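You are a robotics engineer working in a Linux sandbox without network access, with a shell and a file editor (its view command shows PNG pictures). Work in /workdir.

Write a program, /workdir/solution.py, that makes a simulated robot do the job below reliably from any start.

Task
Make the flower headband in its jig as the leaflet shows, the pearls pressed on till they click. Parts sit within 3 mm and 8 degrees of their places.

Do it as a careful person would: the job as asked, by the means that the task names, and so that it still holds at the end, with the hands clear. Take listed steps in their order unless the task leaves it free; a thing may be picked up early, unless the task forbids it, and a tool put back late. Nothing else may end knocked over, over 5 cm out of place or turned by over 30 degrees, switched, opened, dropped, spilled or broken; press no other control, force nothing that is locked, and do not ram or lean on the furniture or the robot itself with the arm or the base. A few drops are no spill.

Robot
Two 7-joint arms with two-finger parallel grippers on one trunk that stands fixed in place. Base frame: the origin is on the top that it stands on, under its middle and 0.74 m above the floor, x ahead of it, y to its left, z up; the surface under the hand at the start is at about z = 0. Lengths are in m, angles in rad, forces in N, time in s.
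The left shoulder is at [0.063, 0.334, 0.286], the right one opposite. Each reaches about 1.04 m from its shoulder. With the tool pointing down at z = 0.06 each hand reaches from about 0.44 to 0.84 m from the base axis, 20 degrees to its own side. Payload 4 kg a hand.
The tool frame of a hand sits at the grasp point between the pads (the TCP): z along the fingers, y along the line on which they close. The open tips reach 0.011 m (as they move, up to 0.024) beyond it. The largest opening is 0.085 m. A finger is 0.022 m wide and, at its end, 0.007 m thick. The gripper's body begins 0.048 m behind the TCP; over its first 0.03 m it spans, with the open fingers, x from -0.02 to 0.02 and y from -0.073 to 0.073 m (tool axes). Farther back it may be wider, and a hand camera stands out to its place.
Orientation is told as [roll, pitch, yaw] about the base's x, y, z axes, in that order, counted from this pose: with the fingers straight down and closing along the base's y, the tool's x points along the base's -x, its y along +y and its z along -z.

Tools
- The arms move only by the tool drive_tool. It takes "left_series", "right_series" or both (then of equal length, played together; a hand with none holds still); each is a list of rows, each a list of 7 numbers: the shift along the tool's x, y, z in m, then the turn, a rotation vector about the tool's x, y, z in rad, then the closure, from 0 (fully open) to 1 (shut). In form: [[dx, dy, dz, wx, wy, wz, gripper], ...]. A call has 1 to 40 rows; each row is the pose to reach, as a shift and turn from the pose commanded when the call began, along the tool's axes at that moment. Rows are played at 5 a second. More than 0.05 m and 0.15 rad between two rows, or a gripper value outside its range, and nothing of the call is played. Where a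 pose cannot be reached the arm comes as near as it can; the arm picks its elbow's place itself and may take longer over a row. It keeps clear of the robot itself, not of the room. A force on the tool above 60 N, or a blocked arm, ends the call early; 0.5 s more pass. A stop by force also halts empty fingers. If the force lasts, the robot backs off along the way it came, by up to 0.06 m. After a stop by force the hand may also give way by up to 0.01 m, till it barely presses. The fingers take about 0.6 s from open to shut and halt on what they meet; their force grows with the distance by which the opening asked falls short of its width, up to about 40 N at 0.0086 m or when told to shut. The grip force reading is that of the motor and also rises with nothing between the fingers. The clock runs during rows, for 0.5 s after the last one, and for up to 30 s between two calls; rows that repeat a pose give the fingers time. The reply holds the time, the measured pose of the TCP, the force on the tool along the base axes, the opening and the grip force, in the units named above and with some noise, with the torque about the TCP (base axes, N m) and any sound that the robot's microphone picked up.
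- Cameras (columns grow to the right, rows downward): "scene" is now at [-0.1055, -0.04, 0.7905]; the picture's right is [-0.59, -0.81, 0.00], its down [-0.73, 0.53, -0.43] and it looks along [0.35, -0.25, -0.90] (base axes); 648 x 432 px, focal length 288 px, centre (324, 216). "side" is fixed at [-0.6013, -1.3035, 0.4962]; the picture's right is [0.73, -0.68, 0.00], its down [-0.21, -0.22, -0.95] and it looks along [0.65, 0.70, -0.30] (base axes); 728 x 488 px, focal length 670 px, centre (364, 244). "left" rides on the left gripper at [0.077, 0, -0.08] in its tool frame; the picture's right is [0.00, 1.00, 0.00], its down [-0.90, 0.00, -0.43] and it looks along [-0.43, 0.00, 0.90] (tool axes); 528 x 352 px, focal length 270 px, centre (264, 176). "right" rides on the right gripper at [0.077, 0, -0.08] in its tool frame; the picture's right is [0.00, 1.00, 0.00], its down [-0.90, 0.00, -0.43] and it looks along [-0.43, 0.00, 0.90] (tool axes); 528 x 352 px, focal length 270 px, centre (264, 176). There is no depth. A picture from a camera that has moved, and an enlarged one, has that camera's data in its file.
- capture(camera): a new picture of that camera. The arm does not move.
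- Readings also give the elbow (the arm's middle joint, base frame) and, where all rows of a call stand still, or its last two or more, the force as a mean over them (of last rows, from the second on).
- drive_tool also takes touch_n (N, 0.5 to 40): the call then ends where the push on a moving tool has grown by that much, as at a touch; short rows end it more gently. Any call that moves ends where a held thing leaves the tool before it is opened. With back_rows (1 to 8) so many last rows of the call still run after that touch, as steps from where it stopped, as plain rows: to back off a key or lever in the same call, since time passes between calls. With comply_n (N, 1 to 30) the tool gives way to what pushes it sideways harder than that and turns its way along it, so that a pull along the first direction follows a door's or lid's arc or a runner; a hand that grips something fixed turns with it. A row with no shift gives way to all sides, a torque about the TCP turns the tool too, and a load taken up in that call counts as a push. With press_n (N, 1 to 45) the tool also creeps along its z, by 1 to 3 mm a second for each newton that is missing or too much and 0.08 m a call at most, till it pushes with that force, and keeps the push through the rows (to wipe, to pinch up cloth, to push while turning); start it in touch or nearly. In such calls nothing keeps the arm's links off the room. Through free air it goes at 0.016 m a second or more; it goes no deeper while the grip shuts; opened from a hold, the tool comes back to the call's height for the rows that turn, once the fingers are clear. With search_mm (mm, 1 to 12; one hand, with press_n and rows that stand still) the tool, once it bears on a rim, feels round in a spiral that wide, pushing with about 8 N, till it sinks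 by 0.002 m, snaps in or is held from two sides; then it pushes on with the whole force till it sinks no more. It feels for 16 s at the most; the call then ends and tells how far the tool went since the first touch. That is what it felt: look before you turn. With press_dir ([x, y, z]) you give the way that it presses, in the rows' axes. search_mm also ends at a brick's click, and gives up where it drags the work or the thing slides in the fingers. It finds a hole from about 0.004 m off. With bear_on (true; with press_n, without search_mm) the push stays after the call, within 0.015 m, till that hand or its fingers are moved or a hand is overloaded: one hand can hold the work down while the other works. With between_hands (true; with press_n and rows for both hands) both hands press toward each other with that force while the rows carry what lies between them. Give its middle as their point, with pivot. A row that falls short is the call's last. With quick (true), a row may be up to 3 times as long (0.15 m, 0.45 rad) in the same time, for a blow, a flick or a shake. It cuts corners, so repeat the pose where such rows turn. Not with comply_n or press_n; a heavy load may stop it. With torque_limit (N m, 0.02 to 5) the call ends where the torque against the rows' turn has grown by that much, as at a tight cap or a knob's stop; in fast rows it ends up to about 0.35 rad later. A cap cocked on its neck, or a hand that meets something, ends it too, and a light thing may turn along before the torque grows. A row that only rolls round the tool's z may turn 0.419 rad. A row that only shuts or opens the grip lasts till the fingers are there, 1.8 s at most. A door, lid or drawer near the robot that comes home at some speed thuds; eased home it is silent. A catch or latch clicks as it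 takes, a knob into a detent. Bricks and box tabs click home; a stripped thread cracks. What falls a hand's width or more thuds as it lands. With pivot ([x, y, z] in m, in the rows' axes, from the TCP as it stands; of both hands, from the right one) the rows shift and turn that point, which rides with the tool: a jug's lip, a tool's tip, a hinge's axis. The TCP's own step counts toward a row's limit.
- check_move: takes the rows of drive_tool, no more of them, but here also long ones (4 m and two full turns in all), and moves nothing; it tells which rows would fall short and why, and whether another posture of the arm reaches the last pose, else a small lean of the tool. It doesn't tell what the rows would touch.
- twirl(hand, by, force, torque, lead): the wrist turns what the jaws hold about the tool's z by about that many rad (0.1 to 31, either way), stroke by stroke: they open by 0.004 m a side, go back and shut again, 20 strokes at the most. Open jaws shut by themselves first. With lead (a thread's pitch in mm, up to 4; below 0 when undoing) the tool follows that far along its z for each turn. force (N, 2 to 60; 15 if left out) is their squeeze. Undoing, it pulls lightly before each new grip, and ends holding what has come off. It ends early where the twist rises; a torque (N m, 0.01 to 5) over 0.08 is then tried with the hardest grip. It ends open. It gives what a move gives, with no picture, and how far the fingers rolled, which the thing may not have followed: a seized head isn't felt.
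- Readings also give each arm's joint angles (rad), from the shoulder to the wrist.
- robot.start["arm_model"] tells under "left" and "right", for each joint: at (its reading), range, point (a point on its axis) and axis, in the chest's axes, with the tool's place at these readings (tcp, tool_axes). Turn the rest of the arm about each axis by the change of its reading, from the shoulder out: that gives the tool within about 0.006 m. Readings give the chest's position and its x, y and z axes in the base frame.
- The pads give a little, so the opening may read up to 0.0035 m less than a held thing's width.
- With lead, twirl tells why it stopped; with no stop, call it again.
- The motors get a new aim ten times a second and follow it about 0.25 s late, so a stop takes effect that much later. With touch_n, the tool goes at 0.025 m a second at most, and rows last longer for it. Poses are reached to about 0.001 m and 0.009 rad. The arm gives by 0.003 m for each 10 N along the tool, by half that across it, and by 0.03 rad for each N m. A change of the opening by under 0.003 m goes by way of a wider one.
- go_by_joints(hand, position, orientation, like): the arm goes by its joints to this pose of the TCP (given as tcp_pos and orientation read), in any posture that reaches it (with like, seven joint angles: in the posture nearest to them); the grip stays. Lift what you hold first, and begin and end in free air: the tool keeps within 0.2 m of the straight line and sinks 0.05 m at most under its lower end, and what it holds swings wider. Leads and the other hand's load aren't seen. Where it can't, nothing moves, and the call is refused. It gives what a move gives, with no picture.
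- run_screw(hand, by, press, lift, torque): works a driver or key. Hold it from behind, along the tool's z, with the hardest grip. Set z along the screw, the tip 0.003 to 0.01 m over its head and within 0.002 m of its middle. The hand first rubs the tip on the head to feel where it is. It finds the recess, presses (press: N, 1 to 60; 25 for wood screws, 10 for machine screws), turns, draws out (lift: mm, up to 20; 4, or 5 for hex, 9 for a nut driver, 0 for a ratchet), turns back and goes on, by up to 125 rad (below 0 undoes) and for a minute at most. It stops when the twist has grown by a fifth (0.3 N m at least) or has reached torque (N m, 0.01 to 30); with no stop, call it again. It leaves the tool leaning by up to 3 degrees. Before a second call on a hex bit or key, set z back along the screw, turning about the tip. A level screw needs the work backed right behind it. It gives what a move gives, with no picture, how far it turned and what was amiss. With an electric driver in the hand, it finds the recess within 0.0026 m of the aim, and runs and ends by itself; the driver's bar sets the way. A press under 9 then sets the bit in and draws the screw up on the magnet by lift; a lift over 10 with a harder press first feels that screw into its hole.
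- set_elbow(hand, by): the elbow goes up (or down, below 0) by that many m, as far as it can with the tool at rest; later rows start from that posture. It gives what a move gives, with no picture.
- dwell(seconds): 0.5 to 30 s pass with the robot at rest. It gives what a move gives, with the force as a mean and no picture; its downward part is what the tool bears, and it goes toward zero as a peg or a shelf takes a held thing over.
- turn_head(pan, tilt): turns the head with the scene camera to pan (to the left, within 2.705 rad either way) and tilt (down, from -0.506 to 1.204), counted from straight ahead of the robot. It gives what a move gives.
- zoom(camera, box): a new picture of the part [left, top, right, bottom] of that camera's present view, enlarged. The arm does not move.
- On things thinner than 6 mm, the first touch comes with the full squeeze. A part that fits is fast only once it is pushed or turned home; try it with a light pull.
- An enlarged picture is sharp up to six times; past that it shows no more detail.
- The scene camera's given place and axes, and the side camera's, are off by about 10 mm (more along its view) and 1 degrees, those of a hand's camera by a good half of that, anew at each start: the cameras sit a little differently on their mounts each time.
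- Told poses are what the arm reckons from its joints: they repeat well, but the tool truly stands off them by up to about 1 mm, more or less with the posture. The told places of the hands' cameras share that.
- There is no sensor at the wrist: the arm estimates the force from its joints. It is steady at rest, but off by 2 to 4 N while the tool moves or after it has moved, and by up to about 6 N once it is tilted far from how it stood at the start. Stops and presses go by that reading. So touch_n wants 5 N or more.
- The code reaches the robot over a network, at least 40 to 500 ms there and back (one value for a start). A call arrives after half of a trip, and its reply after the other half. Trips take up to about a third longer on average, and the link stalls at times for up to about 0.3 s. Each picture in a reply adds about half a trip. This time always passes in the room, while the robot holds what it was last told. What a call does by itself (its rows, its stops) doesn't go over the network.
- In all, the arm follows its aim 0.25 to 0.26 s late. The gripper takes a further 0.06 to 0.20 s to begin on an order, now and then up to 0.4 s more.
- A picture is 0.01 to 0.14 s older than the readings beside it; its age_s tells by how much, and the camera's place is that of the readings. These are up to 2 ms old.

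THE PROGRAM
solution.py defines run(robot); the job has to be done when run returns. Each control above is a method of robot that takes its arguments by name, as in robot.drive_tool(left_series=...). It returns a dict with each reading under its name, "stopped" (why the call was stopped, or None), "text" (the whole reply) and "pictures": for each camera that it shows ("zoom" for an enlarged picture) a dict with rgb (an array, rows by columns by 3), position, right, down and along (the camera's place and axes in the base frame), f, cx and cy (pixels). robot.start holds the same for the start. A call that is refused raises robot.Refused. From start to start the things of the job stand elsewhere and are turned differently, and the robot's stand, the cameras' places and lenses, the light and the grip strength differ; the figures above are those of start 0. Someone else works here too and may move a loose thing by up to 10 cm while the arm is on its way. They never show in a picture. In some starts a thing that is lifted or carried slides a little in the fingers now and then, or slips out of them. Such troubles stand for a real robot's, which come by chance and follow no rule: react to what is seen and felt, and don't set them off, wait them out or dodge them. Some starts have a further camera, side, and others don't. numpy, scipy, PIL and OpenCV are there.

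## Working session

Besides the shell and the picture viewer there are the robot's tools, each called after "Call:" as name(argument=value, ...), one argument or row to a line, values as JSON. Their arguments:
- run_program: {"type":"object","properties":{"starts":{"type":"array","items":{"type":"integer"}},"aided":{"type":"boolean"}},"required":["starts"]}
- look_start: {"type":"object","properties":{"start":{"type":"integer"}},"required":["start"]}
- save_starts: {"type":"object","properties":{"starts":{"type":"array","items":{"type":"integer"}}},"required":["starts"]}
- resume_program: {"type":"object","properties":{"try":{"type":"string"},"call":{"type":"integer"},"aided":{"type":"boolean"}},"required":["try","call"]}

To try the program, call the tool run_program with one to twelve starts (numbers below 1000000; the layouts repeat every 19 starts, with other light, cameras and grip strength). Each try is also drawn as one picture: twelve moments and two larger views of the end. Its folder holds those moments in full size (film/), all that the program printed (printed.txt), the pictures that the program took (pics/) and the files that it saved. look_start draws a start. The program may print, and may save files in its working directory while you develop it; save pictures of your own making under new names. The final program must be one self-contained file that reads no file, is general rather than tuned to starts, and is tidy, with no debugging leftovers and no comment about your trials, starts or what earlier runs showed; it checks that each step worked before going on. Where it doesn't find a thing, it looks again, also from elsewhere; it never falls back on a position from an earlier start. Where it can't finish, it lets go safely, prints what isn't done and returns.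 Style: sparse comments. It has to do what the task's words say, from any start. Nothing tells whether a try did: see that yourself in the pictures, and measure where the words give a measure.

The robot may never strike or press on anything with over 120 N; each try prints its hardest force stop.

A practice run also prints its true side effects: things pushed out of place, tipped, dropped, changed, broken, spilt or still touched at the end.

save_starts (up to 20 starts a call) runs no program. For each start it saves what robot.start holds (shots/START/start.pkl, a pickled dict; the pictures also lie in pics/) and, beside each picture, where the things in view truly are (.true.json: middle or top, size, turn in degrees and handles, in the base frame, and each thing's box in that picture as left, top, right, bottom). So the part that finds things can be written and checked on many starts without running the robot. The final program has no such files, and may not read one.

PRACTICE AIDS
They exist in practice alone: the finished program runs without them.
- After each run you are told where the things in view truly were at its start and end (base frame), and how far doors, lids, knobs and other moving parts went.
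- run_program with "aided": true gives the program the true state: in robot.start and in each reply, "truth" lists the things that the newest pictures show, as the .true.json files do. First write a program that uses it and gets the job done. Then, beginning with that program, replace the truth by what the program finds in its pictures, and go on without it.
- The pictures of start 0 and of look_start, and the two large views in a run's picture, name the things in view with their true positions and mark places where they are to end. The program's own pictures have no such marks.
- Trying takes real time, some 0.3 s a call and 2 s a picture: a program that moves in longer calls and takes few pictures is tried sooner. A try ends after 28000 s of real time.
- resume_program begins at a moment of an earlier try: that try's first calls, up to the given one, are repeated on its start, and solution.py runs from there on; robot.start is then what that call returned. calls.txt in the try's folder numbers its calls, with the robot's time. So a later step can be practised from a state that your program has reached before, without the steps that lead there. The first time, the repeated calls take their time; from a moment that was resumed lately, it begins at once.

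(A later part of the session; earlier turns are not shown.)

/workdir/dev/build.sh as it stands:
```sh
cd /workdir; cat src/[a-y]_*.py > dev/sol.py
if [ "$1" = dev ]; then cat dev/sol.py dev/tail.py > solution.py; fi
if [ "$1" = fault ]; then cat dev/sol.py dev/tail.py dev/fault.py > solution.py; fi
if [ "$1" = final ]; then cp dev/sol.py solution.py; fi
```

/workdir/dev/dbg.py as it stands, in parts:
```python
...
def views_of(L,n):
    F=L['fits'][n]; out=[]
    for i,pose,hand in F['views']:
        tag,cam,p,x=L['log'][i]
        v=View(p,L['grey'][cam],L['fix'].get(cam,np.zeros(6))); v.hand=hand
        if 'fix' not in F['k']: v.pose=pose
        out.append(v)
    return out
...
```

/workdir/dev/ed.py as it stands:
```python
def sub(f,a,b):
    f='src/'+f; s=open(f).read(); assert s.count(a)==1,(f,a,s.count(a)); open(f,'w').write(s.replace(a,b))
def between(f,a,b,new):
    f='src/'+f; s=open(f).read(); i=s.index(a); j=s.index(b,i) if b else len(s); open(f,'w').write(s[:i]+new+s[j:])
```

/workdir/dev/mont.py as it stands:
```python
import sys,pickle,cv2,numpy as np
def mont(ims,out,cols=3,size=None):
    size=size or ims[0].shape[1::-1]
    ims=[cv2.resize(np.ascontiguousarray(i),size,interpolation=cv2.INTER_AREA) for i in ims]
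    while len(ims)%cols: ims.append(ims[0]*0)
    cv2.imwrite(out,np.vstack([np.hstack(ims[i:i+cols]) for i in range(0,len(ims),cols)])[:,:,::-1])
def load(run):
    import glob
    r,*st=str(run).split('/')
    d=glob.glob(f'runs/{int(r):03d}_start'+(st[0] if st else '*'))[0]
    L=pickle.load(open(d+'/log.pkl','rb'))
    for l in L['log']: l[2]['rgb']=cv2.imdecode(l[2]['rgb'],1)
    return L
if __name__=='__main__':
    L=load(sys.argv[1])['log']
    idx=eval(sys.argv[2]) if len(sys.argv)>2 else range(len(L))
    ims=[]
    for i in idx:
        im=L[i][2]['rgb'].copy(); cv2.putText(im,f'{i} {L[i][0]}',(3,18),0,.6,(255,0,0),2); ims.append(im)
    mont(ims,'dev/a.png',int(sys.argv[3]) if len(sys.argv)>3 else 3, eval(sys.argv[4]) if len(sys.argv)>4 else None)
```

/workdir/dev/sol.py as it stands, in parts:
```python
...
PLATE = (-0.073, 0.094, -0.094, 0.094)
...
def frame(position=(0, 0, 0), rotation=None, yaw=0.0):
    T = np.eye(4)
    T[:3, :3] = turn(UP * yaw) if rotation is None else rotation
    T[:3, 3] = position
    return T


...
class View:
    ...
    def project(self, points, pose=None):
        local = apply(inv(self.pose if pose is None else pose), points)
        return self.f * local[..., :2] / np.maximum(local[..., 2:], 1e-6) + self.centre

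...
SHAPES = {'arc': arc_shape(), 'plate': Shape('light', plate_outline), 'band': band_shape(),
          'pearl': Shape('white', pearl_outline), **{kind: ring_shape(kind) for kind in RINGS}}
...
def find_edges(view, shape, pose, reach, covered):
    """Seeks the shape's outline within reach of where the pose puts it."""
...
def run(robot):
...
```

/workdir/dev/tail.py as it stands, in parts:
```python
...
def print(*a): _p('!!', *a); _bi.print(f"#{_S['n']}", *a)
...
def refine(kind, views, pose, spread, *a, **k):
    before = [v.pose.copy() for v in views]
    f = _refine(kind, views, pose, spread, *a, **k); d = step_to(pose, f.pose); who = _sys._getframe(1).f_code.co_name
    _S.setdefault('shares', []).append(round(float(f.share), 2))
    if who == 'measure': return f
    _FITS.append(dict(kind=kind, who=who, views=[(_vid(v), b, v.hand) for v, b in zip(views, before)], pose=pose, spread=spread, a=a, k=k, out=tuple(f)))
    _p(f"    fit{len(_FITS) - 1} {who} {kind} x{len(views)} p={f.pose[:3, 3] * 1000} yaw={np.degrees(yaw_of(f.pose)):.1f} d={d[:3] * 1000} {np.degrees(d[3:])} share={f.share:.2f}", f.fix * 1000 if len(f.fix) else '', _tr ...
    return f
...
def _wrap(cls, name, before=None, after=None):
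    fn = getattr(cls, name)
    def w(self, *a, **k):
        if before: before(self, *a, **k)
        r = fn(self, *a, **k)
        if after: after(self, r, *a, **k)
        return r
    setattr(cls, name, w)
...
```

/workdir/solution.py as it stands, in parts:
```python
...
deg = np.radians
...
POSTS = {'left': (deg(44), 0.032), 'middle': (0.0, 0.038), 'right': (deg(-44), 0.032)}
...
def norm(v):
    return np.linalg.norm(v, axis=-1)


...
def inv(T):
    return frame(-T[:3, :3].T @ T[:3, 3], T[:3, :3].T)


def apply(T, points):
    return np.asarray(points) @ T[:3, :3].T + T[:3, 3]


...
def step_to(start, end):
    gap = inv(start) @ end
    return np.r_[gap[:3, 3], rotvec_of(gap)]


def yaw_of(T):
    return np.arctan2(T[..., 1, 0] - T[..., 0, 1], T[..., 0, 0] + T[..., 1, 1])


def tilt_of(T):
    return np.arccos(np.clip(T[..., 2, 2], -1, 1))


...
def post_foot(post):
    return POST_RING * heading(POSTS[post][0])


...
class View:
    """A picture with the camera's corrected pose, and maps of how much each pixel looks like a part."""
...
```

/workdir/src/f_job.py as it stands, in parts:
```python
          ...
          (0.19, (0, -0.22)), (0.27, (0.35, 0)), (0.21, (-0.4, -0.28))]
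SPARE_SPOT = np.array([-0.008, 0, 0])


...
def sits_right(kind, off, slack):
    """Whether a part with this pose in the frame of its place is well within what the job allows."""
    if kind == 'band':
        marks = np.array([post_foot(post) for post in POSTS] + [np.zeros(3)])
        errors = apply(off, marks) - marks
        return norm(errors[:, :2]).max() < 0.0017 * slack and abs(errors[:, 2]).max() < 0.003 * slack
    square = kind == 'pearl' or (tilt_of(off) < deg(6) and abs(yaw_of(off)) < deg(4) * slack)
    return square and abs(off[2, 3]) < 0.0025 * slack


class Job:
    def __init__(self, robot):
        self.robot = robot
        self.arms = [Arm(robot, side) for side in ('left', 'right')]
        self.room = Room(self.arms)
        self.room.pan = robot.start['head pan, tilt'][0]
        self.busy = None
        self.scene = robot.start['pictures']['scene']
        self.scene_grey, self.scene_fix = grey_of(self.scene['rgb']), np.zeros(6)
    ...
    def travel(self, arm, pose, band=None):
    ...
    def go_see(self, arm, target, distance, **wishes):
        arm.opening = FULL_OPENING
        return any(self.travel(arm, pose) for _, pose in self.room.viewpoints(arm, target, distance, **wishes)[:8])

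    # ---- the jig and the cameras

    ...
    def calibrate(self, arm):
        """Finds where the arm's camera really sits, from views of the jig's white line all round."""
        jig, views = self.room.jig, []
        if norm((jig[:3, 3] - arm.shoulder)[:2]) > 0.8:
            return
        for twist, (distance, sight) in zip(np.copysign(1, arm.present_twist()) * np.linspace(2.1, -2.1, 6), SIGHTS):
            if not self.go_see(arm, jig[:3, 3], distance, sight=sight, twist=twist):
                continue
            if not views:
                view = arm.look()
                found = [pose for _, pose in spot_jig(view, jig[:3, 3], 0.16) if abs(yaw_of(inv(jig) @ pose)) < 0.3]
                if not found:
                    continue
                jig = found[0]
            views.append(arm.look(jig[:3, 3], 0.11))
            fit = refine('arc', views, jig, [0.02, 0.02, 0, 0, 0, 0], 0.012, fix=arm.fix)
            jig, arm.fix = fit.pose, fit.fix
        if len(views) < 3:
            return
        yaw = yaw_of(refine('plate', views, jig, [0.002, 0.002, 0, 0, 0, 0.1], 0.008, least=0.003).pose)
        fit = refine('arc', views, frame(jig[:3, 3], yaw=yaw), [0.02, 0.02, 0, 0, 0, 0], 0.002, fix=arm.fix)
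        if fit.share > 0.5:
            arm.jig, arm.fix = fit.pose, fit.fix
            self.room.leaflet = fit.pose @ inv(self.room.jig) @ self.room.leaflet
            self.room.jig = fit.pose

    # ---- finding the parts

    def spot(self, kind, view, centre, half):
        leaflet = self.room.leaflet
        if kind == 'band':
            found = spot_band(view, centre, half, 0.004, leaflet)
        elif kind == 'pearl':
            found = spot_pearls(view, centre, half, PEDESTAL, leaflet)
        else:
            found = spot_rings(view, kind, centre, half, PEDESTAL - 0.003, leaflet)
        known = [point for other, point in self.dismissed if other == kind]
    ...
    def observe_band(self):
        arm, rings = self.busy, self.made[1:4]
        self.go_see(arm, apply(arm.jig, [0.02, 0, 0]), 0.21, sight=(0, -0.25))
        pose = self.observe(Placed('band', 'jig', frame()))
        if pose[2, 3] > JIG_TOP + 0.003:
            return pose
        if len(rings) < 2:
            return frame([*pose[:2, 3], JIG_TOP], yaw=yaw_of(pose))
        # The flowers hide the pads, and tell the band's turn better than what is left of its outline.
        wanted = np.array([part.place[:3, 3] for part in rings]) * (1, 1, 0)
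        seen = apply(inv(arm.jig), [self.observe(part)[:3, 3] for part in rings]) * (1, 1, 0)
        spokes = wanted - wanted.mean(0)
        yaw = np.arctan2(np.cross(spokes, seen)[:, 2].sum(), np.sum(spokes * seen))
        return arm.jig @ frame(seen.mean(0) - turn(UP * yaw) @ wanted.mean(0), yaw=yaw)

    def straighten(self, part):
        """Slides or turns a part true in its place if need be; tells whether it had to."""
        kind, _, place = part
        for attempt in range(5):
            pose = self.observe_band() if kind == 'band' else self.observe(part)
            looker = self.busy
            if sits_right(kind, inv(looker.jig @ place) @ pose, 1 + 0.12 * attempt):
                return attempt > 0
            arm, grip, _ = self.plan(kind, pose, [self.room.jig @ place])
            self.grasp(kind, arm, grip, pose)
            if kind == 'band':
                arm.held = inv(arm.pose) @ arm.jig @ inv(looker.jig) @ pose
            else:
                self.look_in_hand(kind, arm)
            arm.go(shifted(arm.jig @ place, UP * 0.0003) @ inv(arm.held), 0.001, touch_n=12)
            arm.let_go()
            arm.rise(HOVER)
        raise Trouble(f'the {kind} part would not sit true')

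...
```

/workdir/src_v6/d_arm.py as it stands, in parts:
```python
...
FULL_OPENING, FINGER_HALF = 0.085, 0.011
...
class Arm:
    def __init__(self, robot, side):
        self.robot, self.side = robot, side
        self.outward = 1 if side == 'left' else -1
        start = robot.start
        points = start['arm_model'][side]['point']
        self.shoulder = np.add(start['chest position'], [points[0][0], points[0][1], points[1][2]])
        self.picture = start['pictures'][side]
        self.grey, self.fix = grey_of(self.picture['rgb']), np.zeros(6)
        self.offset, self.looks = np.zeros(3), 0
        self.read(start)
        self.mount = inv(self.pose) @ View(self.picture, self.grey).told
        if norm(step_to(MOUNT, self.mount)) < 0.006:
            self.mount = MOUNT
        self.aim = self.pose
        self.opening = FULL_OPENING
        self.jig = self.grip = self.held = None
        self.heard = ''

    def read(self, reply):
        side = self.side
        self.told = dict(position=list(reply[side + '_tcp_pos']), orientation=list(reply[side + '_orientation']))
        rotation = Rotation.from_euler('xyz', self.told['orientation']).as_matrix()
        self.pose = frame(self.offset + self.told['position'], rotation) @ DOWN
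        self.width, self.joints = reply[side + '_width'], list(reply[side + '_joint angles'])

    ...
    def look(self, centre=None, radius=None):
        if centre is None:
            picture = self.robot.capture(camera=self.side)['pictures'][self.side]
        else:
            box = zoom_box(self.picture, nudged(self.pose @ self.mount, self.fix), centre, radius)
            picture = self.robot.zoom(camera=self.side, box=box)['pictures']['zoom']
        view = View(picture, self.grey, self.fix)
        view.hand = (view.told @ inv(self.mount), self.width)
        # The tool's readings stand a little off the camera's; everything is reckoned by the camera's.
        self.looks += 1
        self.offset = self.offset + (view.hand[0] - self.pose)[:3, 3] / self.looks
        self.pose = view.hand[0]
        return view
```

```bash
cd /workdir && export OMP_NUM_THREADS=1 && python3 - <<'E'
import pickle,subprocess
a=[]
for s in (20,34,27):
    L=pickle.load(open(f'runs/022_start{s}/log.pkl','rb'))
    idx=[i for i,F in enumerate(L['fits']) if F['kind']=='band' and F['views'][0][0] is not None and L['log'][F['views'][0][0]][0].endswith('observe')]
    print(s,idx)
    a.append(f"22/{s}:p6,p{L['fits'][idx[-1]]['views'][0][0]}")
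subprocess.run(['python3','dev/dbg.py','c2','k1.2']+a)
E
```

```text
20 [19, 32, 39, 84]
34 [19, 32, 264, 271, 313, 315, 319]
27 [19, 21, 69, 74, 78]
```

View /workdir/dev/a.png

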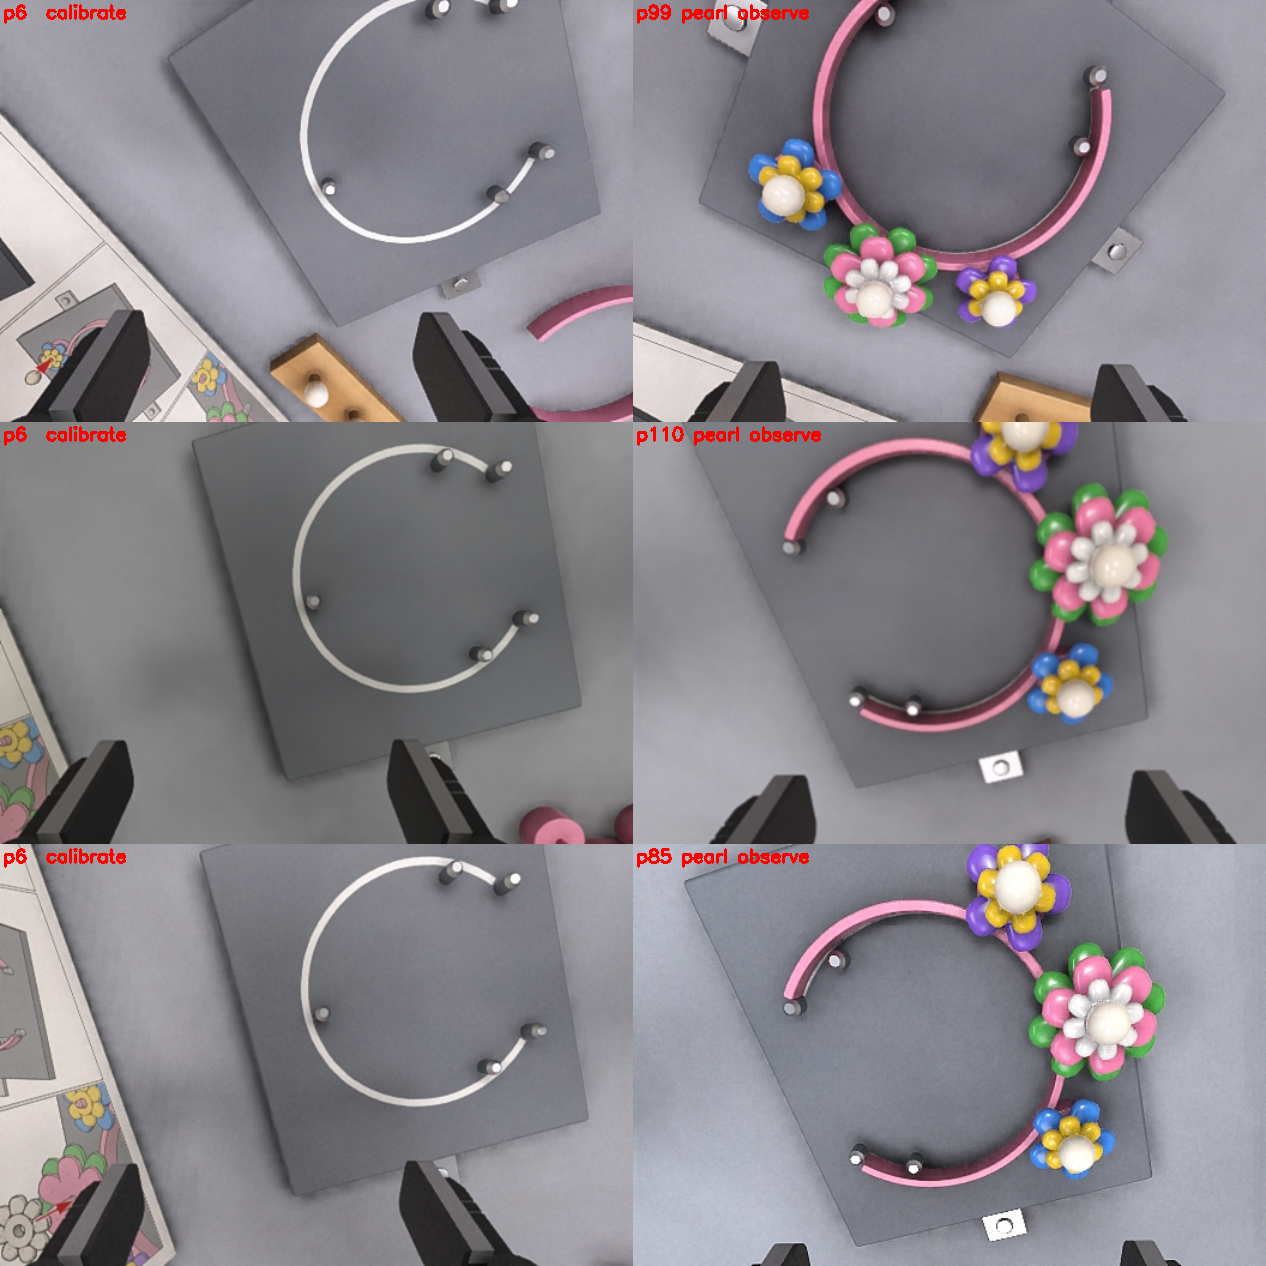

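```bash
cd /workdir && export OMP_NUM_THREADS=1 && cat > /tmp/e.py <<'E'
import sys; sys.path.insert(0,'dev')
from ed import *
sub('d_arm.py',"""        self.jig = self.grip = self.held = None
""","""        self.jig = self.lookout = self.lookout_fix = self.grip = self.held = None
""")
sub('d_arm.py',"""        view = View(picture, self.grey, self.fix)
""","""        at_lookout = self.lookout is not None and norm(step_to(self.lookout, self.pose)) < 0.025
        view = View(picture, self.grey, self.lookout_fix if at_lookout else self.fix)
""")
sub('f_job.py',"""            self.room.jig = fit.pose

""","""            self.room.jig = fit.pose
            self.choose_lookout(arm)

    def choose_lookout(self, arm):
        \"\"\"The camera's error varies with the posture: takes it exactly in the one from which the work is checked.\"\"\"
        if self.go_see(arm, apply(arm.jig, BAND_MIDDLE), 0.21, sight=(0, -0.25), twist=0):
            view = arm.look(arm.jig[:3, 3], 0.085)
            fit = refine('arc', [view], arm.jig, [0.003] * 3 + [0, 0, 0], 0.005)
            if fit.share > 0.5:
                arm.lookout, arm.lookout_fix = arm.aim, step_to(view.told, arm.jig @ inv(fit.pose) @ view.pose)

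""")
sub('f_job.py',"""SPARE_SPOT = np.array([-0.008, 0, 0])
""","""SPARE_SPOT, BAND_MIDDLE = np.array([-0.008, 0, 0]), np.array([0.02, 0, 0])
""")
sub('f_job.py',"""        self.go_see(arm, apply(arm.jig, [0.02, 0, 0]), 0.21, sight=(0, -0.25))
        pose =""","""        arm.opening = FULL_OPENING
        if arm.lookout is None or not self.travel(arm, arm.lookout):
            self.go_see(arm, apply(arm.jig, BAND_MIDDLE), 0.21, sight=(0, -0.25))
        pose =""")
sub('f_job.py',"""< 0.0017 * slack and""","""< 0.0012 * slack ** 1.7 and""")
E
python3 /tmp/e.py && cat >> dev/tail.py <<'E'
def _band(job, pose):
    off = inv(job.busy.jig) @ pose; marks = np.array([post_foot(p) for p in POSTS] + [np.zeros(3)])
    print('BAND', job.busy.side[0], len(job.made), 'off', off[:2, 3] * 1000, f'{np.degrees(yaw_of(off)):.2f}', f'max {norm((apply(off, marks) - marks)[:, :2]).max() * 1000:.1f}', 'at lookout', job.busy.lookout is not None and f'{norm(step_to(job.busy.lookout, job.busy.pose)):.3f}', 'q3', job.busy.joints[2])
_wrap(Job, 'observe_band', after=_band)
_wrap(Job, 'choose_lookout', after=lambda job, r, arm: print('LOOKOUT', arm.side[0], None if arm.lookout is None else (arm.lookout_fix - arm.fix)[:3] * 1000, 'q3', arm.joints[2]))
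E
sh dev/build.sh dev && python3 -c "import ast;ast.parse(open('solution.py').read())" && grep -n "def sits_right" -A9 src/f_job.py
```

```text
23:def sits_right(kind, off, slack):
24-    """Whether a part with this pose in the frame of its place is well within what the job allows."""
25-    if kind == 'band':
26-        marks = np.array([post_foot(post) for post in POSTS] + [np.zeros(3)])
27-        errors = apply(off, marks) - marks
28-        return norm(errors[:, :2]).max() < 0.0012 * slack ** 1.7 and abs(errors[:, 2]).max() < 0.003 * slack
29-    square = kind == 'pearl' or (tilt_of(off) < deg(6) and abs(yaw_of(off)) < deg(4) * slack)
30-    return square and abs(off[2, 3]) < 0.0025 * slack
31-
32-
```

```bash
cd /workdir && export OMP_NUM_THREADS=1 && cat > /tmp/e.py <<'E'
import sys; sys.path.insert(0,'dev')
from ed import *
between('f_job.py','def sits_right','class Job','''def sits_right(kind, off, attempt):
    """Whether a part with this pose in the frame of its place is well within what the job allows."""
    slack = 1 + 0.12 * attempt
    if kind == 'band':
        marks = np.array([post_foot(post) for post in POSTS] + [np.zeros(3)])
        errors = apply(off, marks) - marks
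        return norm(errors[:, :2]).max() < 0.0012 + 0.0003 * attempt and abs(errors[:, 2]).max() < 0.003 * slack
    square = kind == 'pearl' or (tilt_of(off) < deg(6) and abs(yaw_of(off)) < deg(4) * slack)
    return square and abs(off[2, 3]) < 0.0025 * slack


''')
sub('f_job.py',"@ pose, 1 + 0.12 * attempt):","@ pose, attempt):")
E
python3 /tmp/e.py && sh dev/build.sh dev && python3 -c "import ast;ast.parse(open('solution.py').read())"
```

```text
(no output)
```

Call:
run_program(
  starts=[20,34,22,29,27,214,218,215],
  aided=true,
)

```text
start 20: the program ran to its end; ended at 654 s after 435 calls; force stops 0; side effects: none; picture: runs/025_start20/film.png
truly, at the start (base frame, m): headband middle [0.192, 0.153, 0.019], turned 77.0 degrees; leaf ring middle [0.284, -0.327, 0.023], turned -97.0 degrees; large petal ring middle [0.207, -0.386, 0.023], turned -97.0 degrees; small petal ring middle [0.293, -0.26, 0.023], turned -97.0 degrees; medium petal ring middle [0.225, -0.251, 0.023], turned -97.0 degrees; small petal ring middle [0.276, -0.395, 0.023], turned -97.0 degrees; medium petal ring middle [0.359, -0.268, 0.023], turned -97.0 degrees; small petal ring middle [0.216, -0.319, 0.023], turned -97.0 degrees; snap pearl middle [0.39, 0.101, 0.027], turned 100.0 degrees; snap pearl middle [0.399, 0.052, 0.027], turned 100.0 degrees; leaflet middle [0.549, -0.103, 0.133], turned -87.0 degrees; pearl board middle [0.39, 0.101, 0.012], turned -80.0 degrees; petal board middle [0.281, -0.327, 0.013], turned -97.0 degrees
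truly, at the end (base frame, m): headband middle [0.292, -0.075, 0.031], turned -90.0 degrees; leaf ring middle [0.348, -0.074, 0.029], turned -89.0 degrees; large petal ring middle [0.348, -0.074, 0.035], turned -89.0 degrees; small petal ring middle [0.348, -0.074, 0.041], turned -89.0 degrees; medium petal ring middle [0.326, -0.021, 0.029], turned -90.0 degrees; small petal ring middle [0.326, -0.021, 0.035], turned -90.0 degrees; medium petal ring middle [0.326, -0.128, 0.029], turned -89.0 degrees; small petal ring middle [0.326, -0.128, 0.035], turned -89.0 degrees; snap pearl middle [0.326, -0.128, 0.045], turned 71.0 degrees; snap pearl middle [0.326, -0.021, 0.045], turned 100.0 degrees; snap pearl middle [0.347, -0.075, 0.051], turned 115.0 degrees
#33 LOOKOUT l [0.06 0.02 0.25] q3 -0.223
#59 LOOKOUT r [-0.13  0.12  0.26] q3 0.958
#85 BAND r 0 off [-0.84  0.77] 0.71 max 2.1 at lookout 0.007 q3 1.016
#99 BAND r 0 off [0.43 0.48] -0.88 max 1.3 at lookout 0.008 q3 1.019
#99 straightened band jig
#375 BAND l 11 off [-0.76  0.78] 0.09 max 1.2 at lookout 0.003 q3 -0.394
#392 BAND l 11 off [0.75 0.48] 0.37 max 1.4 at lookout 0.008 q3 -0.375
#392 straightened band jig
#398 BAND l 11 off [0.95 0.17] 0.33 max 1.4 at lookout 0.008 q3 -0.375
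#415 BAND l 11 off [0.18 0.61] -0.19 max 0.6 at lookout 0.005 q3 -0.394
#415 straightened band jig
#421 BAND l 11 off [0.3  0.48] -0.15 max 0.6 at lookout 0.004 q3 -0.396
#435 SCORE ban 2.4/0/-0/0; blu 1.9/0/1/0; pur 1.7/0/-0/0; gre 1.5/0/1/0; yel 1.9/0/1/0; yel 1.7/0/-0/0; pin 1.5/0/1/0; whi 1.5/0/1/0; pea 56.5/6/0/0; pea 1.7/0/0/0; pea 2.4/0/0/0
#435 END todo=0 real=986s cpu=48s

start 34: the program ran to its end; ended at 557 s after 379 calls; force stops 0; side effects: none; picture: runs/025_start34/film.png
truly, at the start (base frame, m): headband middle [0.197, -0.148, 0.019], turned 146.0 degrees; leaf ring middle [0.219, -0.656, 0.023], turned -80.0 degrees; large petal ring middle [0.163, -0.735, 0.023], turned -80.0 degrees; small petal ring middle [0.207, -0.589, 0.023], turned -80.0 degrees; medium petal ring middle [0.139, -0.601, 0.023], turned -80.0 degrees; small petal ring middle [0.23, -0.723, 0.023], turned -80.0 degrees; medium petal ring middle [0.273, -0.578, 0.023], turned -80.0 degrees; small petal ring middle [0.151, -0.668, 0.023], turned -80.0 degrees; snap pearl middle [0.385, -0.092, 0.027], turned 80.0 degrees; snap pearl middle [0.376, -0.141, 0.027], turned 80.0 degrees; snap pearl middle [0.367, -0.191, 0.027], turned 80.0 degrees; petal board middle [0.216, -0.657, 0.013], turned -80.0 degrees; screw finial middle [0.382, 0.115, 0.03], turned 90.0 degrees; round bead middle [0.382, 0.165, 0.028], turned -90.0 degrees; barrel bead middle [0.334, 0.115, 0.028], turned -90.0 degrees; pearl board middle [0.376, -0.141, 0.012], turned -100.0 degrees
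truly, at the end (base frame, m): headband middle [0.292, -0.375, 0.031], turned -90.0 degrees; leaf ring middle [0.348, -0.375, 0.029], turned 0.0 degrees; large petal ring middle [0.347, -0.375, 0.035], turned -29.0 degrees; small petal ring middle [0.347, -0.375, 0.041], turned -45.0 degrees; medium petal ring middle [0.325, -0.321, 0.029], turned -18.0 degrees; small petal ring middle [0.325, -0.321, 0.035], turned -29.0 degrees; medium petal ring middle [0.325, -0.429, 0.029], turned -18.0 degrees; small petal ring middle [0.325, -0.429, 0.035], turned -30.0 degrees; snap pearl middle [0.325, -0.322, 0.045], turned 50.0 degrees; snap pearl middle [0.325, -0.429, 0.045], turned 35.0 degrees; snap pearl middle [0.347, -0.375, 0.051], turned 50.0 degrees
#34 LOOKOUT l [ 0.08  0.08 -0.13] q3 -0.075
#59 LOOKOUT r [ 0.39 -0.01 -0.04] q3 -1.326
#87 BAND l 0 off [-0.93 -0.58] -0.22 max 1.4 at lookout 0.004 q3 -0.026
#101 BAND l 0 off [0.41 0.5 ] 0.30 max 1.0 at lookout 0.001 q3 -0.019
#101 straightened band jig
#366 BAND r 11 off [ 0.24 -0.39] -0.05 max 0.5 at lookout 0.003 q3 -1.735
#379 SCORE ban 0.9/-0/0/0; blu 0.8/-0/0/0; pur 0.7/-0/0/0; gre 1.9/-0/0/0; yel 0.8/-0/0/0; yel 0.7/-0/1/0; pin 0.9/-0/1/0; whi 0.9/-0/0/0; pea 0.8/-0/0/0; pea 0.4/-0/0/0; pea 0.9/-0/0/0
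#379 END todo=0 real=855s cpu=39s

start 22: the program ran to its end; ended at 511 s after 369 calls; force stops 0; side effects: none; picture: runs/025_start22/film.png
truly, at the start (base frame, m): headband middle [0.206, 0.189, 0.019], turned -152.0 degrees; leaf ring middle [0.312, -0.352, 0.023], turned -119.0 degrees; large petal ring middle [0.219, -0.378, 0.023], turned -119.0 degrees; small petal ring middle [0.345, -0.293, 0.023], turned -119.0 degrees; medium petal ring middle [0.285, -0.259, 0.023], turned -119.0 degrees; small petal ring middle [0.279, -0.412, 0.023], turned -119.0 degrees; medium petal ring middle [0.404, -0.325, 0.023], turned -119.0 degrees; small petal ring middle [0.252, -0.319, 0.023], turned -119.0 degrees; snap pearl middle [0.41, 0.208, 0.027], turned 91.0 degrees; snap pearl middle [0.411, 0.158, 0.027], turned 91.0 degrees; snap pearl middle [0.412, 0.108, 0.027], turned 91.0 degrees; leaflet middle [0.593, -0.003, 0.133], turned -80.0 degrees; pearl board middle [0.411, 0.158, 0.012], turned -89.0 degrees; petal board middle [0.309, -0.351, 0.013], turned -119.0 degrees; screw finial middle [0.382, 0.415, 0.03], turned 90.0 degrees; barrel bead middle [0.334, 0.415, 0.028], turned -90.0 degrees
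truly, at the end (base frame, m): headband middle [0.291, -0.074, 0.031], turned -90.0 degrees; leaf ring middle [0.346, -0.074, 0.029], turned -135.0 degrees; large petal ring middle [0.346, -0.074, 0.035], turned -90.0 degrees; small petal ring middle [0.346, -0.074, 0.041], turned -90.0 degrees; medium petal ring middle [0.325, -0.021, 0.029], turned -92.0 degrees; small petal ring middle [0.325, -0.021, 0.035], turned -29.0 degrees; medium petal ring middle [0.325, -0.128, 0.029], turned -90.0 degrees; small petal ring middle [0.325, -0.127, 0.035], turned -90.0 degrees; snap pearl middle [0.325, -0.021, 0.045], turned 62.0 degrees; snap pearl middle [0.346, -0.074, 0.051], turned 106.0 degrees; snap pearl middle [0.325, -0.128, 0.045], turned 76.0 degrees
#33 LOOKOUT l [0.05 0.   0.06] q3 -0.199
#59 LOOKOUT r [ 0.12  0.04 -0.23] q3 0.841
#84 BAND r 0 off [-0.13 -0.53] 0.40 max 0.6 at lookout 0.005 q3 0.789
#355 BAND l 11 off [-0.49  0.87] -0.46 max 1.0 at lookout 0.003 q3 -0.11
#369 SCORE ban 1.1/0/0/0; blu 0.9/-0/0/0; pur 0.8/-0/-2/0; gre 1.3/-0/0/0; yel 1.8/-0/0/0; yel 0.8/-0/1/0; pin 1.3/-0/0/0; whi 1.3/-0/0/0; pea 0.9/-0/0/0; pea 0.8/-0/0/0; pea 1.3/-0/0/0
#369 END todo=0 real=813s cpu=35s

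start 29: the program ran to its end; ended at 509 s after 356 calls; force stops 0; side effects: none; picture: runs/025_start29/film.png
truly, at the start (base frame, m): headband middle [0.173, 0.173, 0.019], turned -176.0 degrees; leaf ring middle [0.315, -0.465, 0.023], turned -122.0 degrees; large petal ring middle [0.221, -0.486, 0.023], turned -122.0 degrees; small petal ring middle [0.351, -0.407, 0.023], turned -122.0 degrees; medium petal ring middle [0.292, -0.371, 0.023], turned -122.0 degrees; small petal ring middle [0.279, -0.523, 0.023], turned -122.0 degrees; medium petal ring middle [0.408, -0.442, 0.023], turned -122.0 degrees; small petal ring middle [0.256, -0.429, 0.023], turned -122.0 degrees; snap pearl middle [0.394, 0.011, 0.027], turned 101.0 degrees; snap pearl middle [0.403, -0.038, 0.027], turned 101.0 degrees; snap pearl middle [0.413, -0.087, 0.027], turned 101.0 degrees; leaflet middle [0.599, -0.232, 0.133], turned -96.0 degrees; petal board middle [0.313, -0.463, 0.013], turned -122.0 degrees; pearl board middle [0.403, -0.038, 0.012], turned -79.0 degrees
truly, at the end (base frame, m): headband middle [0.292, -0.174, 0.031], turned -89.0 degrees; leaf ring middle [0.347, -0.174, 0.029], turned -44.0 degrees; large petal ring middle [0.347, -0.173, 0.035], turned -30.0 degrees; small petal ring middle [0.347, -0.174, 0.041], turned -89.0 degrees; medium petal ring middle [0.325, -0.12, 0.029], turned -89.0 degrees; small petal ring middle [0.326, -0.228, 0.035], turned -28.0 degrees; medium petal ring middle [0.326, -0.227, 0.029], turned -90.0 degrees; small petal ring middle [0.325, -0.12, 0.035], turned -29.0 degrees; snap pearl middle [0.325, -0.12, 0.045], turned 86.0 degrees; snap pearl middle [0.326, -0.227, 0.045], turned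 87.0 degrees; snap pearl middle [0.347, -0.174, 0.051], turned 102.0 degrees
#32 LOOKOUT l [-0.04  0.15  0.04] q3 0.003
#57 LOOKOUT r [-0.01 -0.02 -0.02] q3 0.115
#83 BAND r 0 off [0.08 0.09] 0.27 max 0.5 at lookout 0.004 q3 -0.168
#342 BAND r 11 off [0.07 0.28] 0.02 max 0.3 at lookout 0.005 q3 0.483
#356 SCORE ban 0.2/-0/0/0; blu 0.2/-0/-1/0; pur 0.3/-0/0/0; gre 0.6/-0/0/0; yel 0.9/-0/1/0; yel 0.3/-0/0/0; pin 0.4/-0/-1/0; whi 0.6/-0/0/0; pea 0.2/-0/0/0; pea 0.3/-0/0/0; pea 0.6/-0/0/0
#356 END todo=0 real=791s cpu=34s

start 27: the program ran to its end; ended at 721 s after 527 calls; force stops 0; side effects: none; picture: runs/025_start27/film.png
truly, at the start (base frame, m): headband middle [0.19, -0.104, 0.019], turned 43.0 degrees; leaf ring middle [0.238, -0.635, 0.023], turned -115.0 degrees; large petal ring middle [0.147, -0.668, 0.023], turned -115.0 degrees; small petal ring middle [0.267, -0.574, 0.023], turned -115.0 degrees; medium petal ring middle [0.204, -0.545, 0.023], turned -115.0 degrees; small petal ring middle [0.21, -0.697, 0.023], turned -115.0 degrees; medium petal ring middle [0.328, -0.602, 0.023], turned -115.0 degrees; small petal ring middle [0.176, -0.606, 0.023], turned -115.0 degrees; snap pearl middle [0.432, -0.095, 0.027], turned 96.0 degrees; snap pearl middle [0.437, -0.144, 0.027], turned 96.0 degrees; snap pearl middle [0.442, -0.194, 0.027], turned 96.0 degrees; pearl board middle [0.437, -0.144, 0.012], turned -84.0 degrees; screw finial middle [0.382, 0.115, 0.03], turned 90.0 degrees; barrel bead middle [0.334, 0.115, 0.028], turned -90.0 degrees; spacer bead middle [0.286, 0.115, 0.024], turned -90.0 degrees; round bead middle [0.382, 0.165, 0.028], turned -90.0 degrees
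truly, at the end (base frame, m): headband middle [0.292, -0.375, 0.031], turned -90.0 degrees; leaf ring middle [0.347, -0.375, 0.029], turned -91.0 degrees; large petal ring middle [0.347, -0.375, 0.035], turned -30.0 degrees; small petal ring middle [0.347, -0.375, 0.041], turned -91.0 degrees; medium petal ring middle [0.326, -0.322, 0.029], turned -21.0 degrees; small petal ring middle [0.325, -0.429, 0.035], turned -31.0 degrees; medium petal ring middle [0.325, -0.429, 0.029], turned -91.0 degrees; small petal ring middle [0.326, -0.322, 0.035], turned -30.0 degrees; snap pearl middle [0.326, -0.321, 0.045], turned 67.0 degrees; snap pearl middle [0.347, -0.375, 0.051], turned 81.0 degrees; snap pearl middle [0.325, -0.428, 0.045], turned 51.0 degrees
#34 LOOKOUT l [ 0.06 -0.21 -0.15] q3 0.11
#59 LOOKOUT r [-0.02 -0.24  0.03] q3 -1.295
#76 band (jig): it slipped out of the fingers; looking again
#112 BAND l 0 off [-1.05 -0.76] -0.04 max 1.4 at lookout 0.003 q3 -2.224
#126 BAND l 0 off [-0.08  0.39] 0.32 max 0.8 at lookout 0.004 q3 -2.21
#126 straightened band jig
#364 pearl (left): it slipped out of the fingers; looking again
#372 BAND r 9 off [-0.47 -0.53] 0.30 max 0.8 at lookout 0.005 q3 -1.026
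#464 found pearl at [-13.25 271.87  -5.  ] tilt 0 (true 0, off [0.81 0.94 0.  ])
#491 BAND r 11 off [-1.35 -1.71] -1.03 max 3.6 at lookout 0.003 q3 -1.494
#508 BAND r 11 off [ 0.2  -0.52] -0.11 max 0.7 at lookout 0.007 q3 -1.485
#508 straightened band jig
#514 BAND r 11 off [ 0.25 -0.34] -0.10 max 0.6 at lookout 0.005 q3 -1.496
#527 SCORE ban 1.5/0/0/0; blu 1.8/0/-1/0; pur 1.0/0/-3/0; gre 1.5/0/-1/0; yel 1.8/0/-1/0; yel 1.0/0/0/0; pin 1.5/0/0/0; whi 1.5/0/-1/0; pea 1.8/0/0/0; pea 1.1/0/0/0; pea 1.5/0/0/0
#527 END todo=0 real=1162s cpu=62s

start 214: the program ran to its end; ended at 638 s after 460 calls; force stops 0; side effects: none; picture: runs/025_start214/film.png
truly, at the start (base frame, m): headband middle [0.235, 0.299, 0.019], turned -4.0 degrees; leaf ring middle [0.159, -0.142, 0.023], turned -87.0 degrees; large petal ring middle [0.093, -0.213, 0.023], turned -87.0 degrees; small petal ring middle [0.156, -0.074, 0.023], turned -87.0 degrees; medium petal ring middle [0.087, -0.077, 0.023], turned -87.0 degrees; small petal ring middle [0.162, -0.21, 0.023], turned -87.0 degrees; medium petal ring middle [0.223, -0.071, 0.023], turned -87.0 degrees; small petal ring middle [0.09, -0.145, 0.023], turned -87.0 degrees; snap pearl middle [0.36, 0.332, 0.027], turned 90.0 degrees; snap pearl middle [0.36, 0.282, 0.027], turned 90.0 degrees; snap pearl middle [0.36, 0.232, 0.027], turned 90.0 degrees; leaflet middle [0.54, 0.073, 0.133], turned -87.0 degrees; screw finial middle [0.332, 0.565, 0.03], turned 90.0 degrees; round bead middle [0.332, 0.615, 0.028], turned -90.0 degrees; round bead middle [0.332, 0.665, 0.028], turned -90.0 degrees; bead board middle [0.26, 0.615, 0.013], turned -90.0 degrees
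truly, at the end (base frame, m): headband middle [0.241, 0.075, 0.031], turned -90.0 degrees; leaf ring middle [0.297, 0.074, 0.029], turned -90.0 degrees; large petal ring middle [0.296, 0.074, 0.035], turned -90.0 degrees; small petal ring middle [0.296, 0.074, 0.041], turned -45.0 degrees; medium petal ring middle [0.275, 0.128, 0.029], turned -20.0 degrees; small petal ring middle [0.274, 0.021, 0.035], turned -91.0 degrees; medium petal ring middle [0.275, 0.021, 0.029], turned -90.0 degrees; small petal ring middle [0.275, 0.128, 0.035], turned -31.0 degrees; snap pearl middle [0.296, 0.074, 0.051], turned 44.0 degrees; snap pearl middle [0.275, 0.128, 0.045], turned 57.0 degrees; snap pearl middle [0.274, 0.021, 0.045], turned 60.0 degrees
#32 LOOKOUT r [ 0.04  0.12 -0.1 ] q3 0.079
#58 LOOKOUT l [-0.07  0.28 -0.34] q3 -0.583
#78 band (jig): it slipped out of the fingers; looking again
#105 BAND r 0 off [-0.38  0.8 ] 0.43 max 1.4 at lookout 0.005 q3 0.169
#119 BAND r 0 off [-0.08  0.38] -0.14 max 0.4 at lookout 0.003 q3 0.183
#119 straightened band jig
#385 BAND l 11 off [0.24 0.63] -0.49 max 0.7 at lookout 0.004 q3 0.244
#406 straightened pearl right
#412 BAND l 11 off [-0.61  1.29] 0.25 max 1.7 at lookout 0.003 q3 0.246
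#429 BAND l 11 off [-0.17  0.04] 0.01 max 0.2 at lookout 0.004 q3 0.253
#429 straightened band jig
#435 BAND l 11 off [-0.18  0.02] 0.01 max 0.2 at lookout 0.004 q3 0.255
#456 straightened pearl right
#460 SCORE ban 2.2/-0/0/0; blu 1.4/-0/0/0; pur 1.6/-0/-2/0; gre 1.3/-0/0/0; yel 2.4/-0/-1/0; yel 1.6/-0/-1/0; pin 2.2/-0/0/0; whi 2.2/-0/0/0; pea 2.4/-0/0/0; pea 1.6/-0/0/0; pea 2.2/-0/0/0
#460 END todo=0 real=993s cpu=44s

start 218: the program ran to its end; ended at 509 s after 364 calls; force stops 0; side effects: none; picture: runs/025_start218/film.png
truly, at the start (base frame, m): headband middle [0.133, 0.145, 0.019], turned -18.0 degrees; leaf ring middle [0.299, -0.363, 0.023], turned -95.0 degrees; large petal ring middle [0.224, -0.424, 0.023], turned -95.0 degrees; small petal ring middle [0.305, -0.295, 0.023], turned -95.0 degrees; medium petal ring middle [0.236, -0.289, 0.023], turned -95.0 degrees; small petal ring middle [0.293, -0.431, 0.023], turned -95.0 degrees; medium petal ring middle [0.372, -0.301, 0.023], turned -95.0 degrees; small petal ring middle [0.23, -0.357, 0.023], turned -95.0 degrees; snap pearl middle [0.372, 0.198, 0.027], turned 91.0 degrees; snap pearl middle [0.373, 0.148, 0.027], turned 91.0 degrees; snap pearl middle [0.373, 0.098, 0.027], turned 91.0 degrees; petal board middle [0.296, -0.363, 0.013], turned -95.0 degrees; pearl board middle [0.373, 0.148, 0.012], turned -89.0 degrees; leaflet middle [0.572, -0.146, 0.133], turned -101.0 degrees
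truly, at the end (base frame, m): headband middle [0.292, -0.075, 0.031], turned -90.0 degrees; leaf ring middle [0.347, -0.075, 0.029], turned -90.0 degrees; large petal ring middle [0.347, -0.075, 0.035], turned -30.0 degrees; small petal ring middle [0.347, -0.075, 0.041], turned -46.0 degrees; medium petal ring middle [0.325, -0.022, 0.029], turned -90.0 degrees; small petal ring middle [0.325, -0.021, 0.035], turned -30.0 degrees; medium petal ring middle [0.325, -0.129, 0.029], turned -91.0 degrees; small petal ring middle [0.325, -0.129, 0.035], turned -91.0 degrees; snap pearl middle [0.325, -0.129, 0.045], turned 78.0 degrees; snap pearl middle [0.325, -0.022, 0.045], turned 92.0 degrees; snap pearl middle [0.347, -0.075, 0.051], turned 76.0 degrees
#33 LOOKOUT l [ 0.14 -0.4   0.19] q3 -0.113
#59 LOOKOUT r [0.09 0.03 0.08] q3 0.853
#84 BAND r 0 off [-0.1   0.11] 0.28 max 0.5 at lookout 0.002 q3 0.859
#350 BAND r 11 off [-0.45 -0.35] -0.08 max 0.7 at lookout 0.002 q3 0.658
#364 SCORE ban 0.8/-0/0/0; blu 1.1/-0/-1/0; pur 1.4/-0/0/0; gre 0.7/-0/0/0; yel 1.1/-0/-1/0; yel 1.3/-0/0/0; pin 0.7/-0/0/0; whi 0.7/-0/-1/0; pea 1.1/-0/0/0; pea 1.4/-0/0/0; pea 0.7/-0/0/0
#364 END todo=0 real=812s cpu=34s

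start 215: the program ran to its end; ended at 403 s after 356 calls; force stops 0; side effects: none; picture: runs/025_start215/film.png
truly, at the start (base frame, m): headband middle [0.031, -0.169, 0.019], turned -139.0 degrees; leaf ring middle [0.388, -0.39, 0.023], turned -40.0 degrees; large petal ring middle [0.396, -0.486, 0.023], turned -40.0 degrees; small petal ring middle [0.336, -0.346, 0.023], turned -40.0 degrees; medium petal ring middle [0.292, -0.399, 0.023], turned -40.0 degrees; small petal ring middle [0.44, -0.433, 0.023], turned -40.0 degrees; medium petal ring middle [0.379, -0.295, 0.023], turned -40.0 degrees; small petal ring middle [0.344, -0.443, 0.023], turned -40.0 degrees; snap pearl middle [0.053, 0.149, 0.027], turned 148.0 degrees; snap pearl middle [0.096, 0.123, 0.027], turned 148.0 degrees; snap pearl middle [0.138, 0.096, 0.027], turned 148.0 degrees; petal board middle [0.386, -0.392, 0.013], turned -40.0 degrees; leaflet middle [0.393, 0.151, 0.133], turned -54.0 degrees
truly, at the end (base frame, m): headband middle [0.26, -0.129, 0.031], turned -45.0 degrees; leaf ring middle [0.299, -0.091, 0.029], turned 46.0 degrees; large petal ring middle [0.298, -0.091, 0.035], turned 15.0 degrees; small petal ring middle [0.299, -0.091, 0.041], turned 0.0 degrees; medium petal ring middle [0.246, -0.068, 0.029], turned 28.0 degrees; small petal ring middle [0.321, -0.144, 0.035], turned 15.0 degrees; medium petal ring middle [0.321, -0.144, 0.029], turned -45.0 degrees; small petal ring middle [0.246, -0.068, 0.035], turned 15.0 degrees; snap pearl middle [0.246, -0.068, 0.045], turned 118.0 degrees; snap pearl middle [0.299, -0.09, 0.051], turned 104.0 degrees; snap pearl middle [0.321, -0.144, 0.045], turned 103.0 degrees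; leaflet middle [0.393, 0.151, 0.133], turned -54.0 degrees
#30 LOOKOUT l [0.05 0.25 0.23] q3 0.49
#54 LOOKOUT r [0.16 0.1  0.08] q3 -0.485
#82 BAND l 0 off [-0.92  0.19] -0.15 max 1.1 at lookout 0.006 q3 0.56
#342 BAND r 11 off [ 0.1  -0.37] -0.26 max 0.7 at lookout 0.003 q3 -0.675
#356 SCORE ban 1.1/0/0/0; blu 0.4/0/0/0; pur 0.8/0/1/0; gre 0.4/0/1/0; yel 0.4/0/0/0; yel 0.8/0/0/0; pin 0.7/0/0/0; whi 0.4/0/0/0; pea 0.4/0/0/0; pea 0.8/0/0/0; pea 1.2/0/0/0
#356 END todo=0 real=709s cpu=32s
```

```bash
cd /workdir && export OMP_NUM_THREADS=1 && sh dev/lg.sh 25/214 384 460 200 | grep -E "pearl|band" | grep -v " pic " | head -40; grep -n "def plate_edges" -A12 src/b_view.py; sed -n 75,90p src/b_view.py
```

```text
 fit84 observe pearl p=[275.98 21.63 47.6 ] yaw=-30.1 tilt=0.0 d=[-0.64 0.26 2.6 ] [0 0. 0.] shares=[1.0, 1.0, 1.0] | truth d=[0.98 0.63 2.6 ] yaw=60.0 tilt=0
 fit85 grasp pearl p=[276.23 20.09 47.6 ] yaw=-30.1 tilt=0.0 d=[ 0.99 -1.2 0 ] [ 0. 0. -0.] shares=[1.0, 1.0, 1.0] | truth d=[ 1.23 -0.91 2.6 ] yaw=60.0 tilt=0
 fit86 look_in_hand pearl p=[275.14 21.08 44.79] yaw=-30.0 tilt=0.1 d=[-1.38 0.89 -3.01] [0. 0. 0.] shares=[0.97, 0.97] | truth d=[ 1.14 0.08 -0.21] yaw=60.0 tilt=0
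 fit87 observe pearl p=[275.71 22.22 45. ] yaw=-30.1 tilt=0.0 d=[-1.17 0.63 0. ] [0 0. 0.] shares=[0.97, 0.97, 0.97] | truth d=[1.71 0.22 0. ] yaw=61.0 tilt=0
!! straightened pearl right
 fit88 observe band p=[220.32 76.03 12. ] yaw=0.1 tilt=0.0 d=[-0.82 1.33 0 ] [0 0. 0.2] shares=[0.66, 0.67, 0.65] | truth d=[ 1.32 0.03 0 ] yaw=-90.0 tilt=0
 fit92 grasp band p=[220.1 75.54 12. ] yaw=-0.2 tilt=0.0 d=[-0.43 -0.45 0 ] [0 0 -0.27] shares=[0.61, 0.61, 0.52] | truth d=[ 1.1 -0.46 0. ] yaw=-90.0 tilt=0
 fit93 observe band p=[220.82 74.89 12. ] yaw=-0.2 tilt=0.0 d=[-0.32 0.19 0 ] [0 0 -0.07] shares=[0.73, 0.78, 0.72] | truth d=[ 1.82 -0.11 0 ] yaw=-90.0 tilt=0
!! straightened band jig
 fit97 observe band p=[220.83 74.86 12. ] yaw=-0.1 tilt=0.0 d=[-0.31 0.16 0 ] [0 0 0.] shares=[0.73, 0.77, 0.74] | truth d=[ 1.83 -0.14 0 ] yaw=-90.0 tilt=0
 fit108 observe pearl p=[275.84 21.43 48.22] yaw=-30.1 tilt=0.0 d=[-0.66 0.01 3.22] [0 0 -0.] shares=[0.96, 0.96, 0.96] | truth d=[0.84 0.43 3.22] yaw=60.0 tilt=0
 fit109 grasp pearl p=[276.17 20.76 45.84] yaw=-30.1 tilt=0.0 d=[ 0.61 -0.41 -2.37] [0. 0. 0.] shares=[0.99, 0.99, 0.99] | truth d=[ 1.17 -0.24 0.84] yaw=60.0 tilt=0
 fit110 look_in_hand pearl p=[275.56 20.69 44.92] yaw=-30.1 tilt=0.1 d=[-0.32 0.1 -1.02] [0. 0. 0.] shares=[0.97, 0.97] | truth d=[ 1.56 -0.31 -0.08] yaw=60.0 tilt=0
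 fit111 observe pearl p=[275.66 20.98 45. ] yaw=-30.1 tilt=0.0 d=[-0.59 -0.47 0. ] [0 0. 0.] shares=[0.97, 0.96, 0.97] | truth d=[ 1.66 -0.02 0. ] yaw=60.0 tilt=0
!! straightened pearl right
168:def plate_edges(count=12):
169-    x0, x1, y0, y1 = PLATE
170-    t = np.linspace(0.06, 0.94, count)
171-    xs, ys, one = x0 + (x1 - x0) * t, y0 + (y1 - y0) * t, np.ones(count)
172-    sides = [(x0 * one, ys, pi), (x1 * one, ys, 0), (xs, y0 * one, -pi / 2), (xs, y1 * one, pi / 2)]
173-    return (np.vstack([np.c_[x, y, 0 * one] for x, y, _ in sides]),
174-            np.vstack([heading(a * one) for _, _, a in sides]))
175-
176-
177-def spot_jig(view, centre, half):
178-    plan = Plan(view, JIG_TOP, centre, half, 0.0015)
179-    light = plan.map('white')
180-    ground = cv2.morphologyEx(light, cv2.MORPH_OPEN, np.ones((7, 7)))
            elif name == 'white':
                value = np.maximum(2 * low - high, 0)
            elif name == 'light':
                value = smooth.mean(2)
            else:
                value = np.sqrt(smooth[..., name])
            self.maps[name] = value.astype(np.float32)
        return self.maps[name]


def tip_reach(width):
    """How far the fingertips stand beyond the TCP at this opening."""
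    return np.sqrt(0.0575 ** 2 - (width / 2 - 0.0056) ** 2) - 0.033


def behind_fingers(points, eye, tool, width):
```

```bash
cd /workdir && export OMP_NUM_THREADS=1 && cat > dev/z9.py <<'E'
import glob,re,collections
from dbg import *
R=collections.defaultdict(list)
for f in sorted(glob.glob('runs/025*/log.pkl')+glob.glob('runs/022*/log.pkl')):
    r=f[5:8]+'/'+re.search(r'start(\d+)',f)[1]; L=load(r)
    st=int(r[4:])%19; yaw=deg(45) if st==6 else 0
    for n,F in enumerate(L['fits']):
        if F['who']=='calibrate' and F['kind']=='plate':
            for v in views_of(L,n):
                J=frame(F['pose'][:3,3],yaw=yaw)
                a=refine('arc',[v],J,[.003]*3+[0,0,0],.004)
                if a.share<.8: continue
                loc,found,across,tot=find_edges(v,SHAPES['plate'],a.pose,.003,())
                miss=np.sum((v.project(apply(a.pose,loc))-found)*across,1)*1e3
                for name,sel in (('x-',abs(loc[:,0]-PLATE[0])<1e-6),('x+',abs(loc[:,0]-PLATE[1])<1e-6),('y-',abs(loc[:,1]-PLATE[2])<1e-6),('y+',abs(loc[:,1]-PLATE[3])<1e-6)):
                    if sel.sum()>6: R[name].append((np.median(miss[sel]),np.median(abs(miss[sel]-np.median(miss[sel]))),sel.sum()))
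for k,v in R.items():
    v=np.array(v); print(k,len(v),np.percentile(v[:,0],[2,10,25,50,75,90,98]),np.percentile(v[:,1],[50,90]),np.median(v[:,2]))
E
python3 dev/z9.py
```

```text
x- 128 [0.46 0.78 1.1  1.38 1.79 2.25 2.68] [0.11 0.23] 17.0
x+ 121 [-0.43 -0.23  0.3   0.85  1.16  1.54  2.38] [0.1 0.2] 19.0
y- 125 [-0.27 -0.05  0.16  0.53  0.88  1.1   1.31] [0.17 0.32] 13.0
y+ 148 [-0.46 -0.18  0.21  0.78  1.21  1.66  1.78] [0.11 0.2 ] 18.0
```

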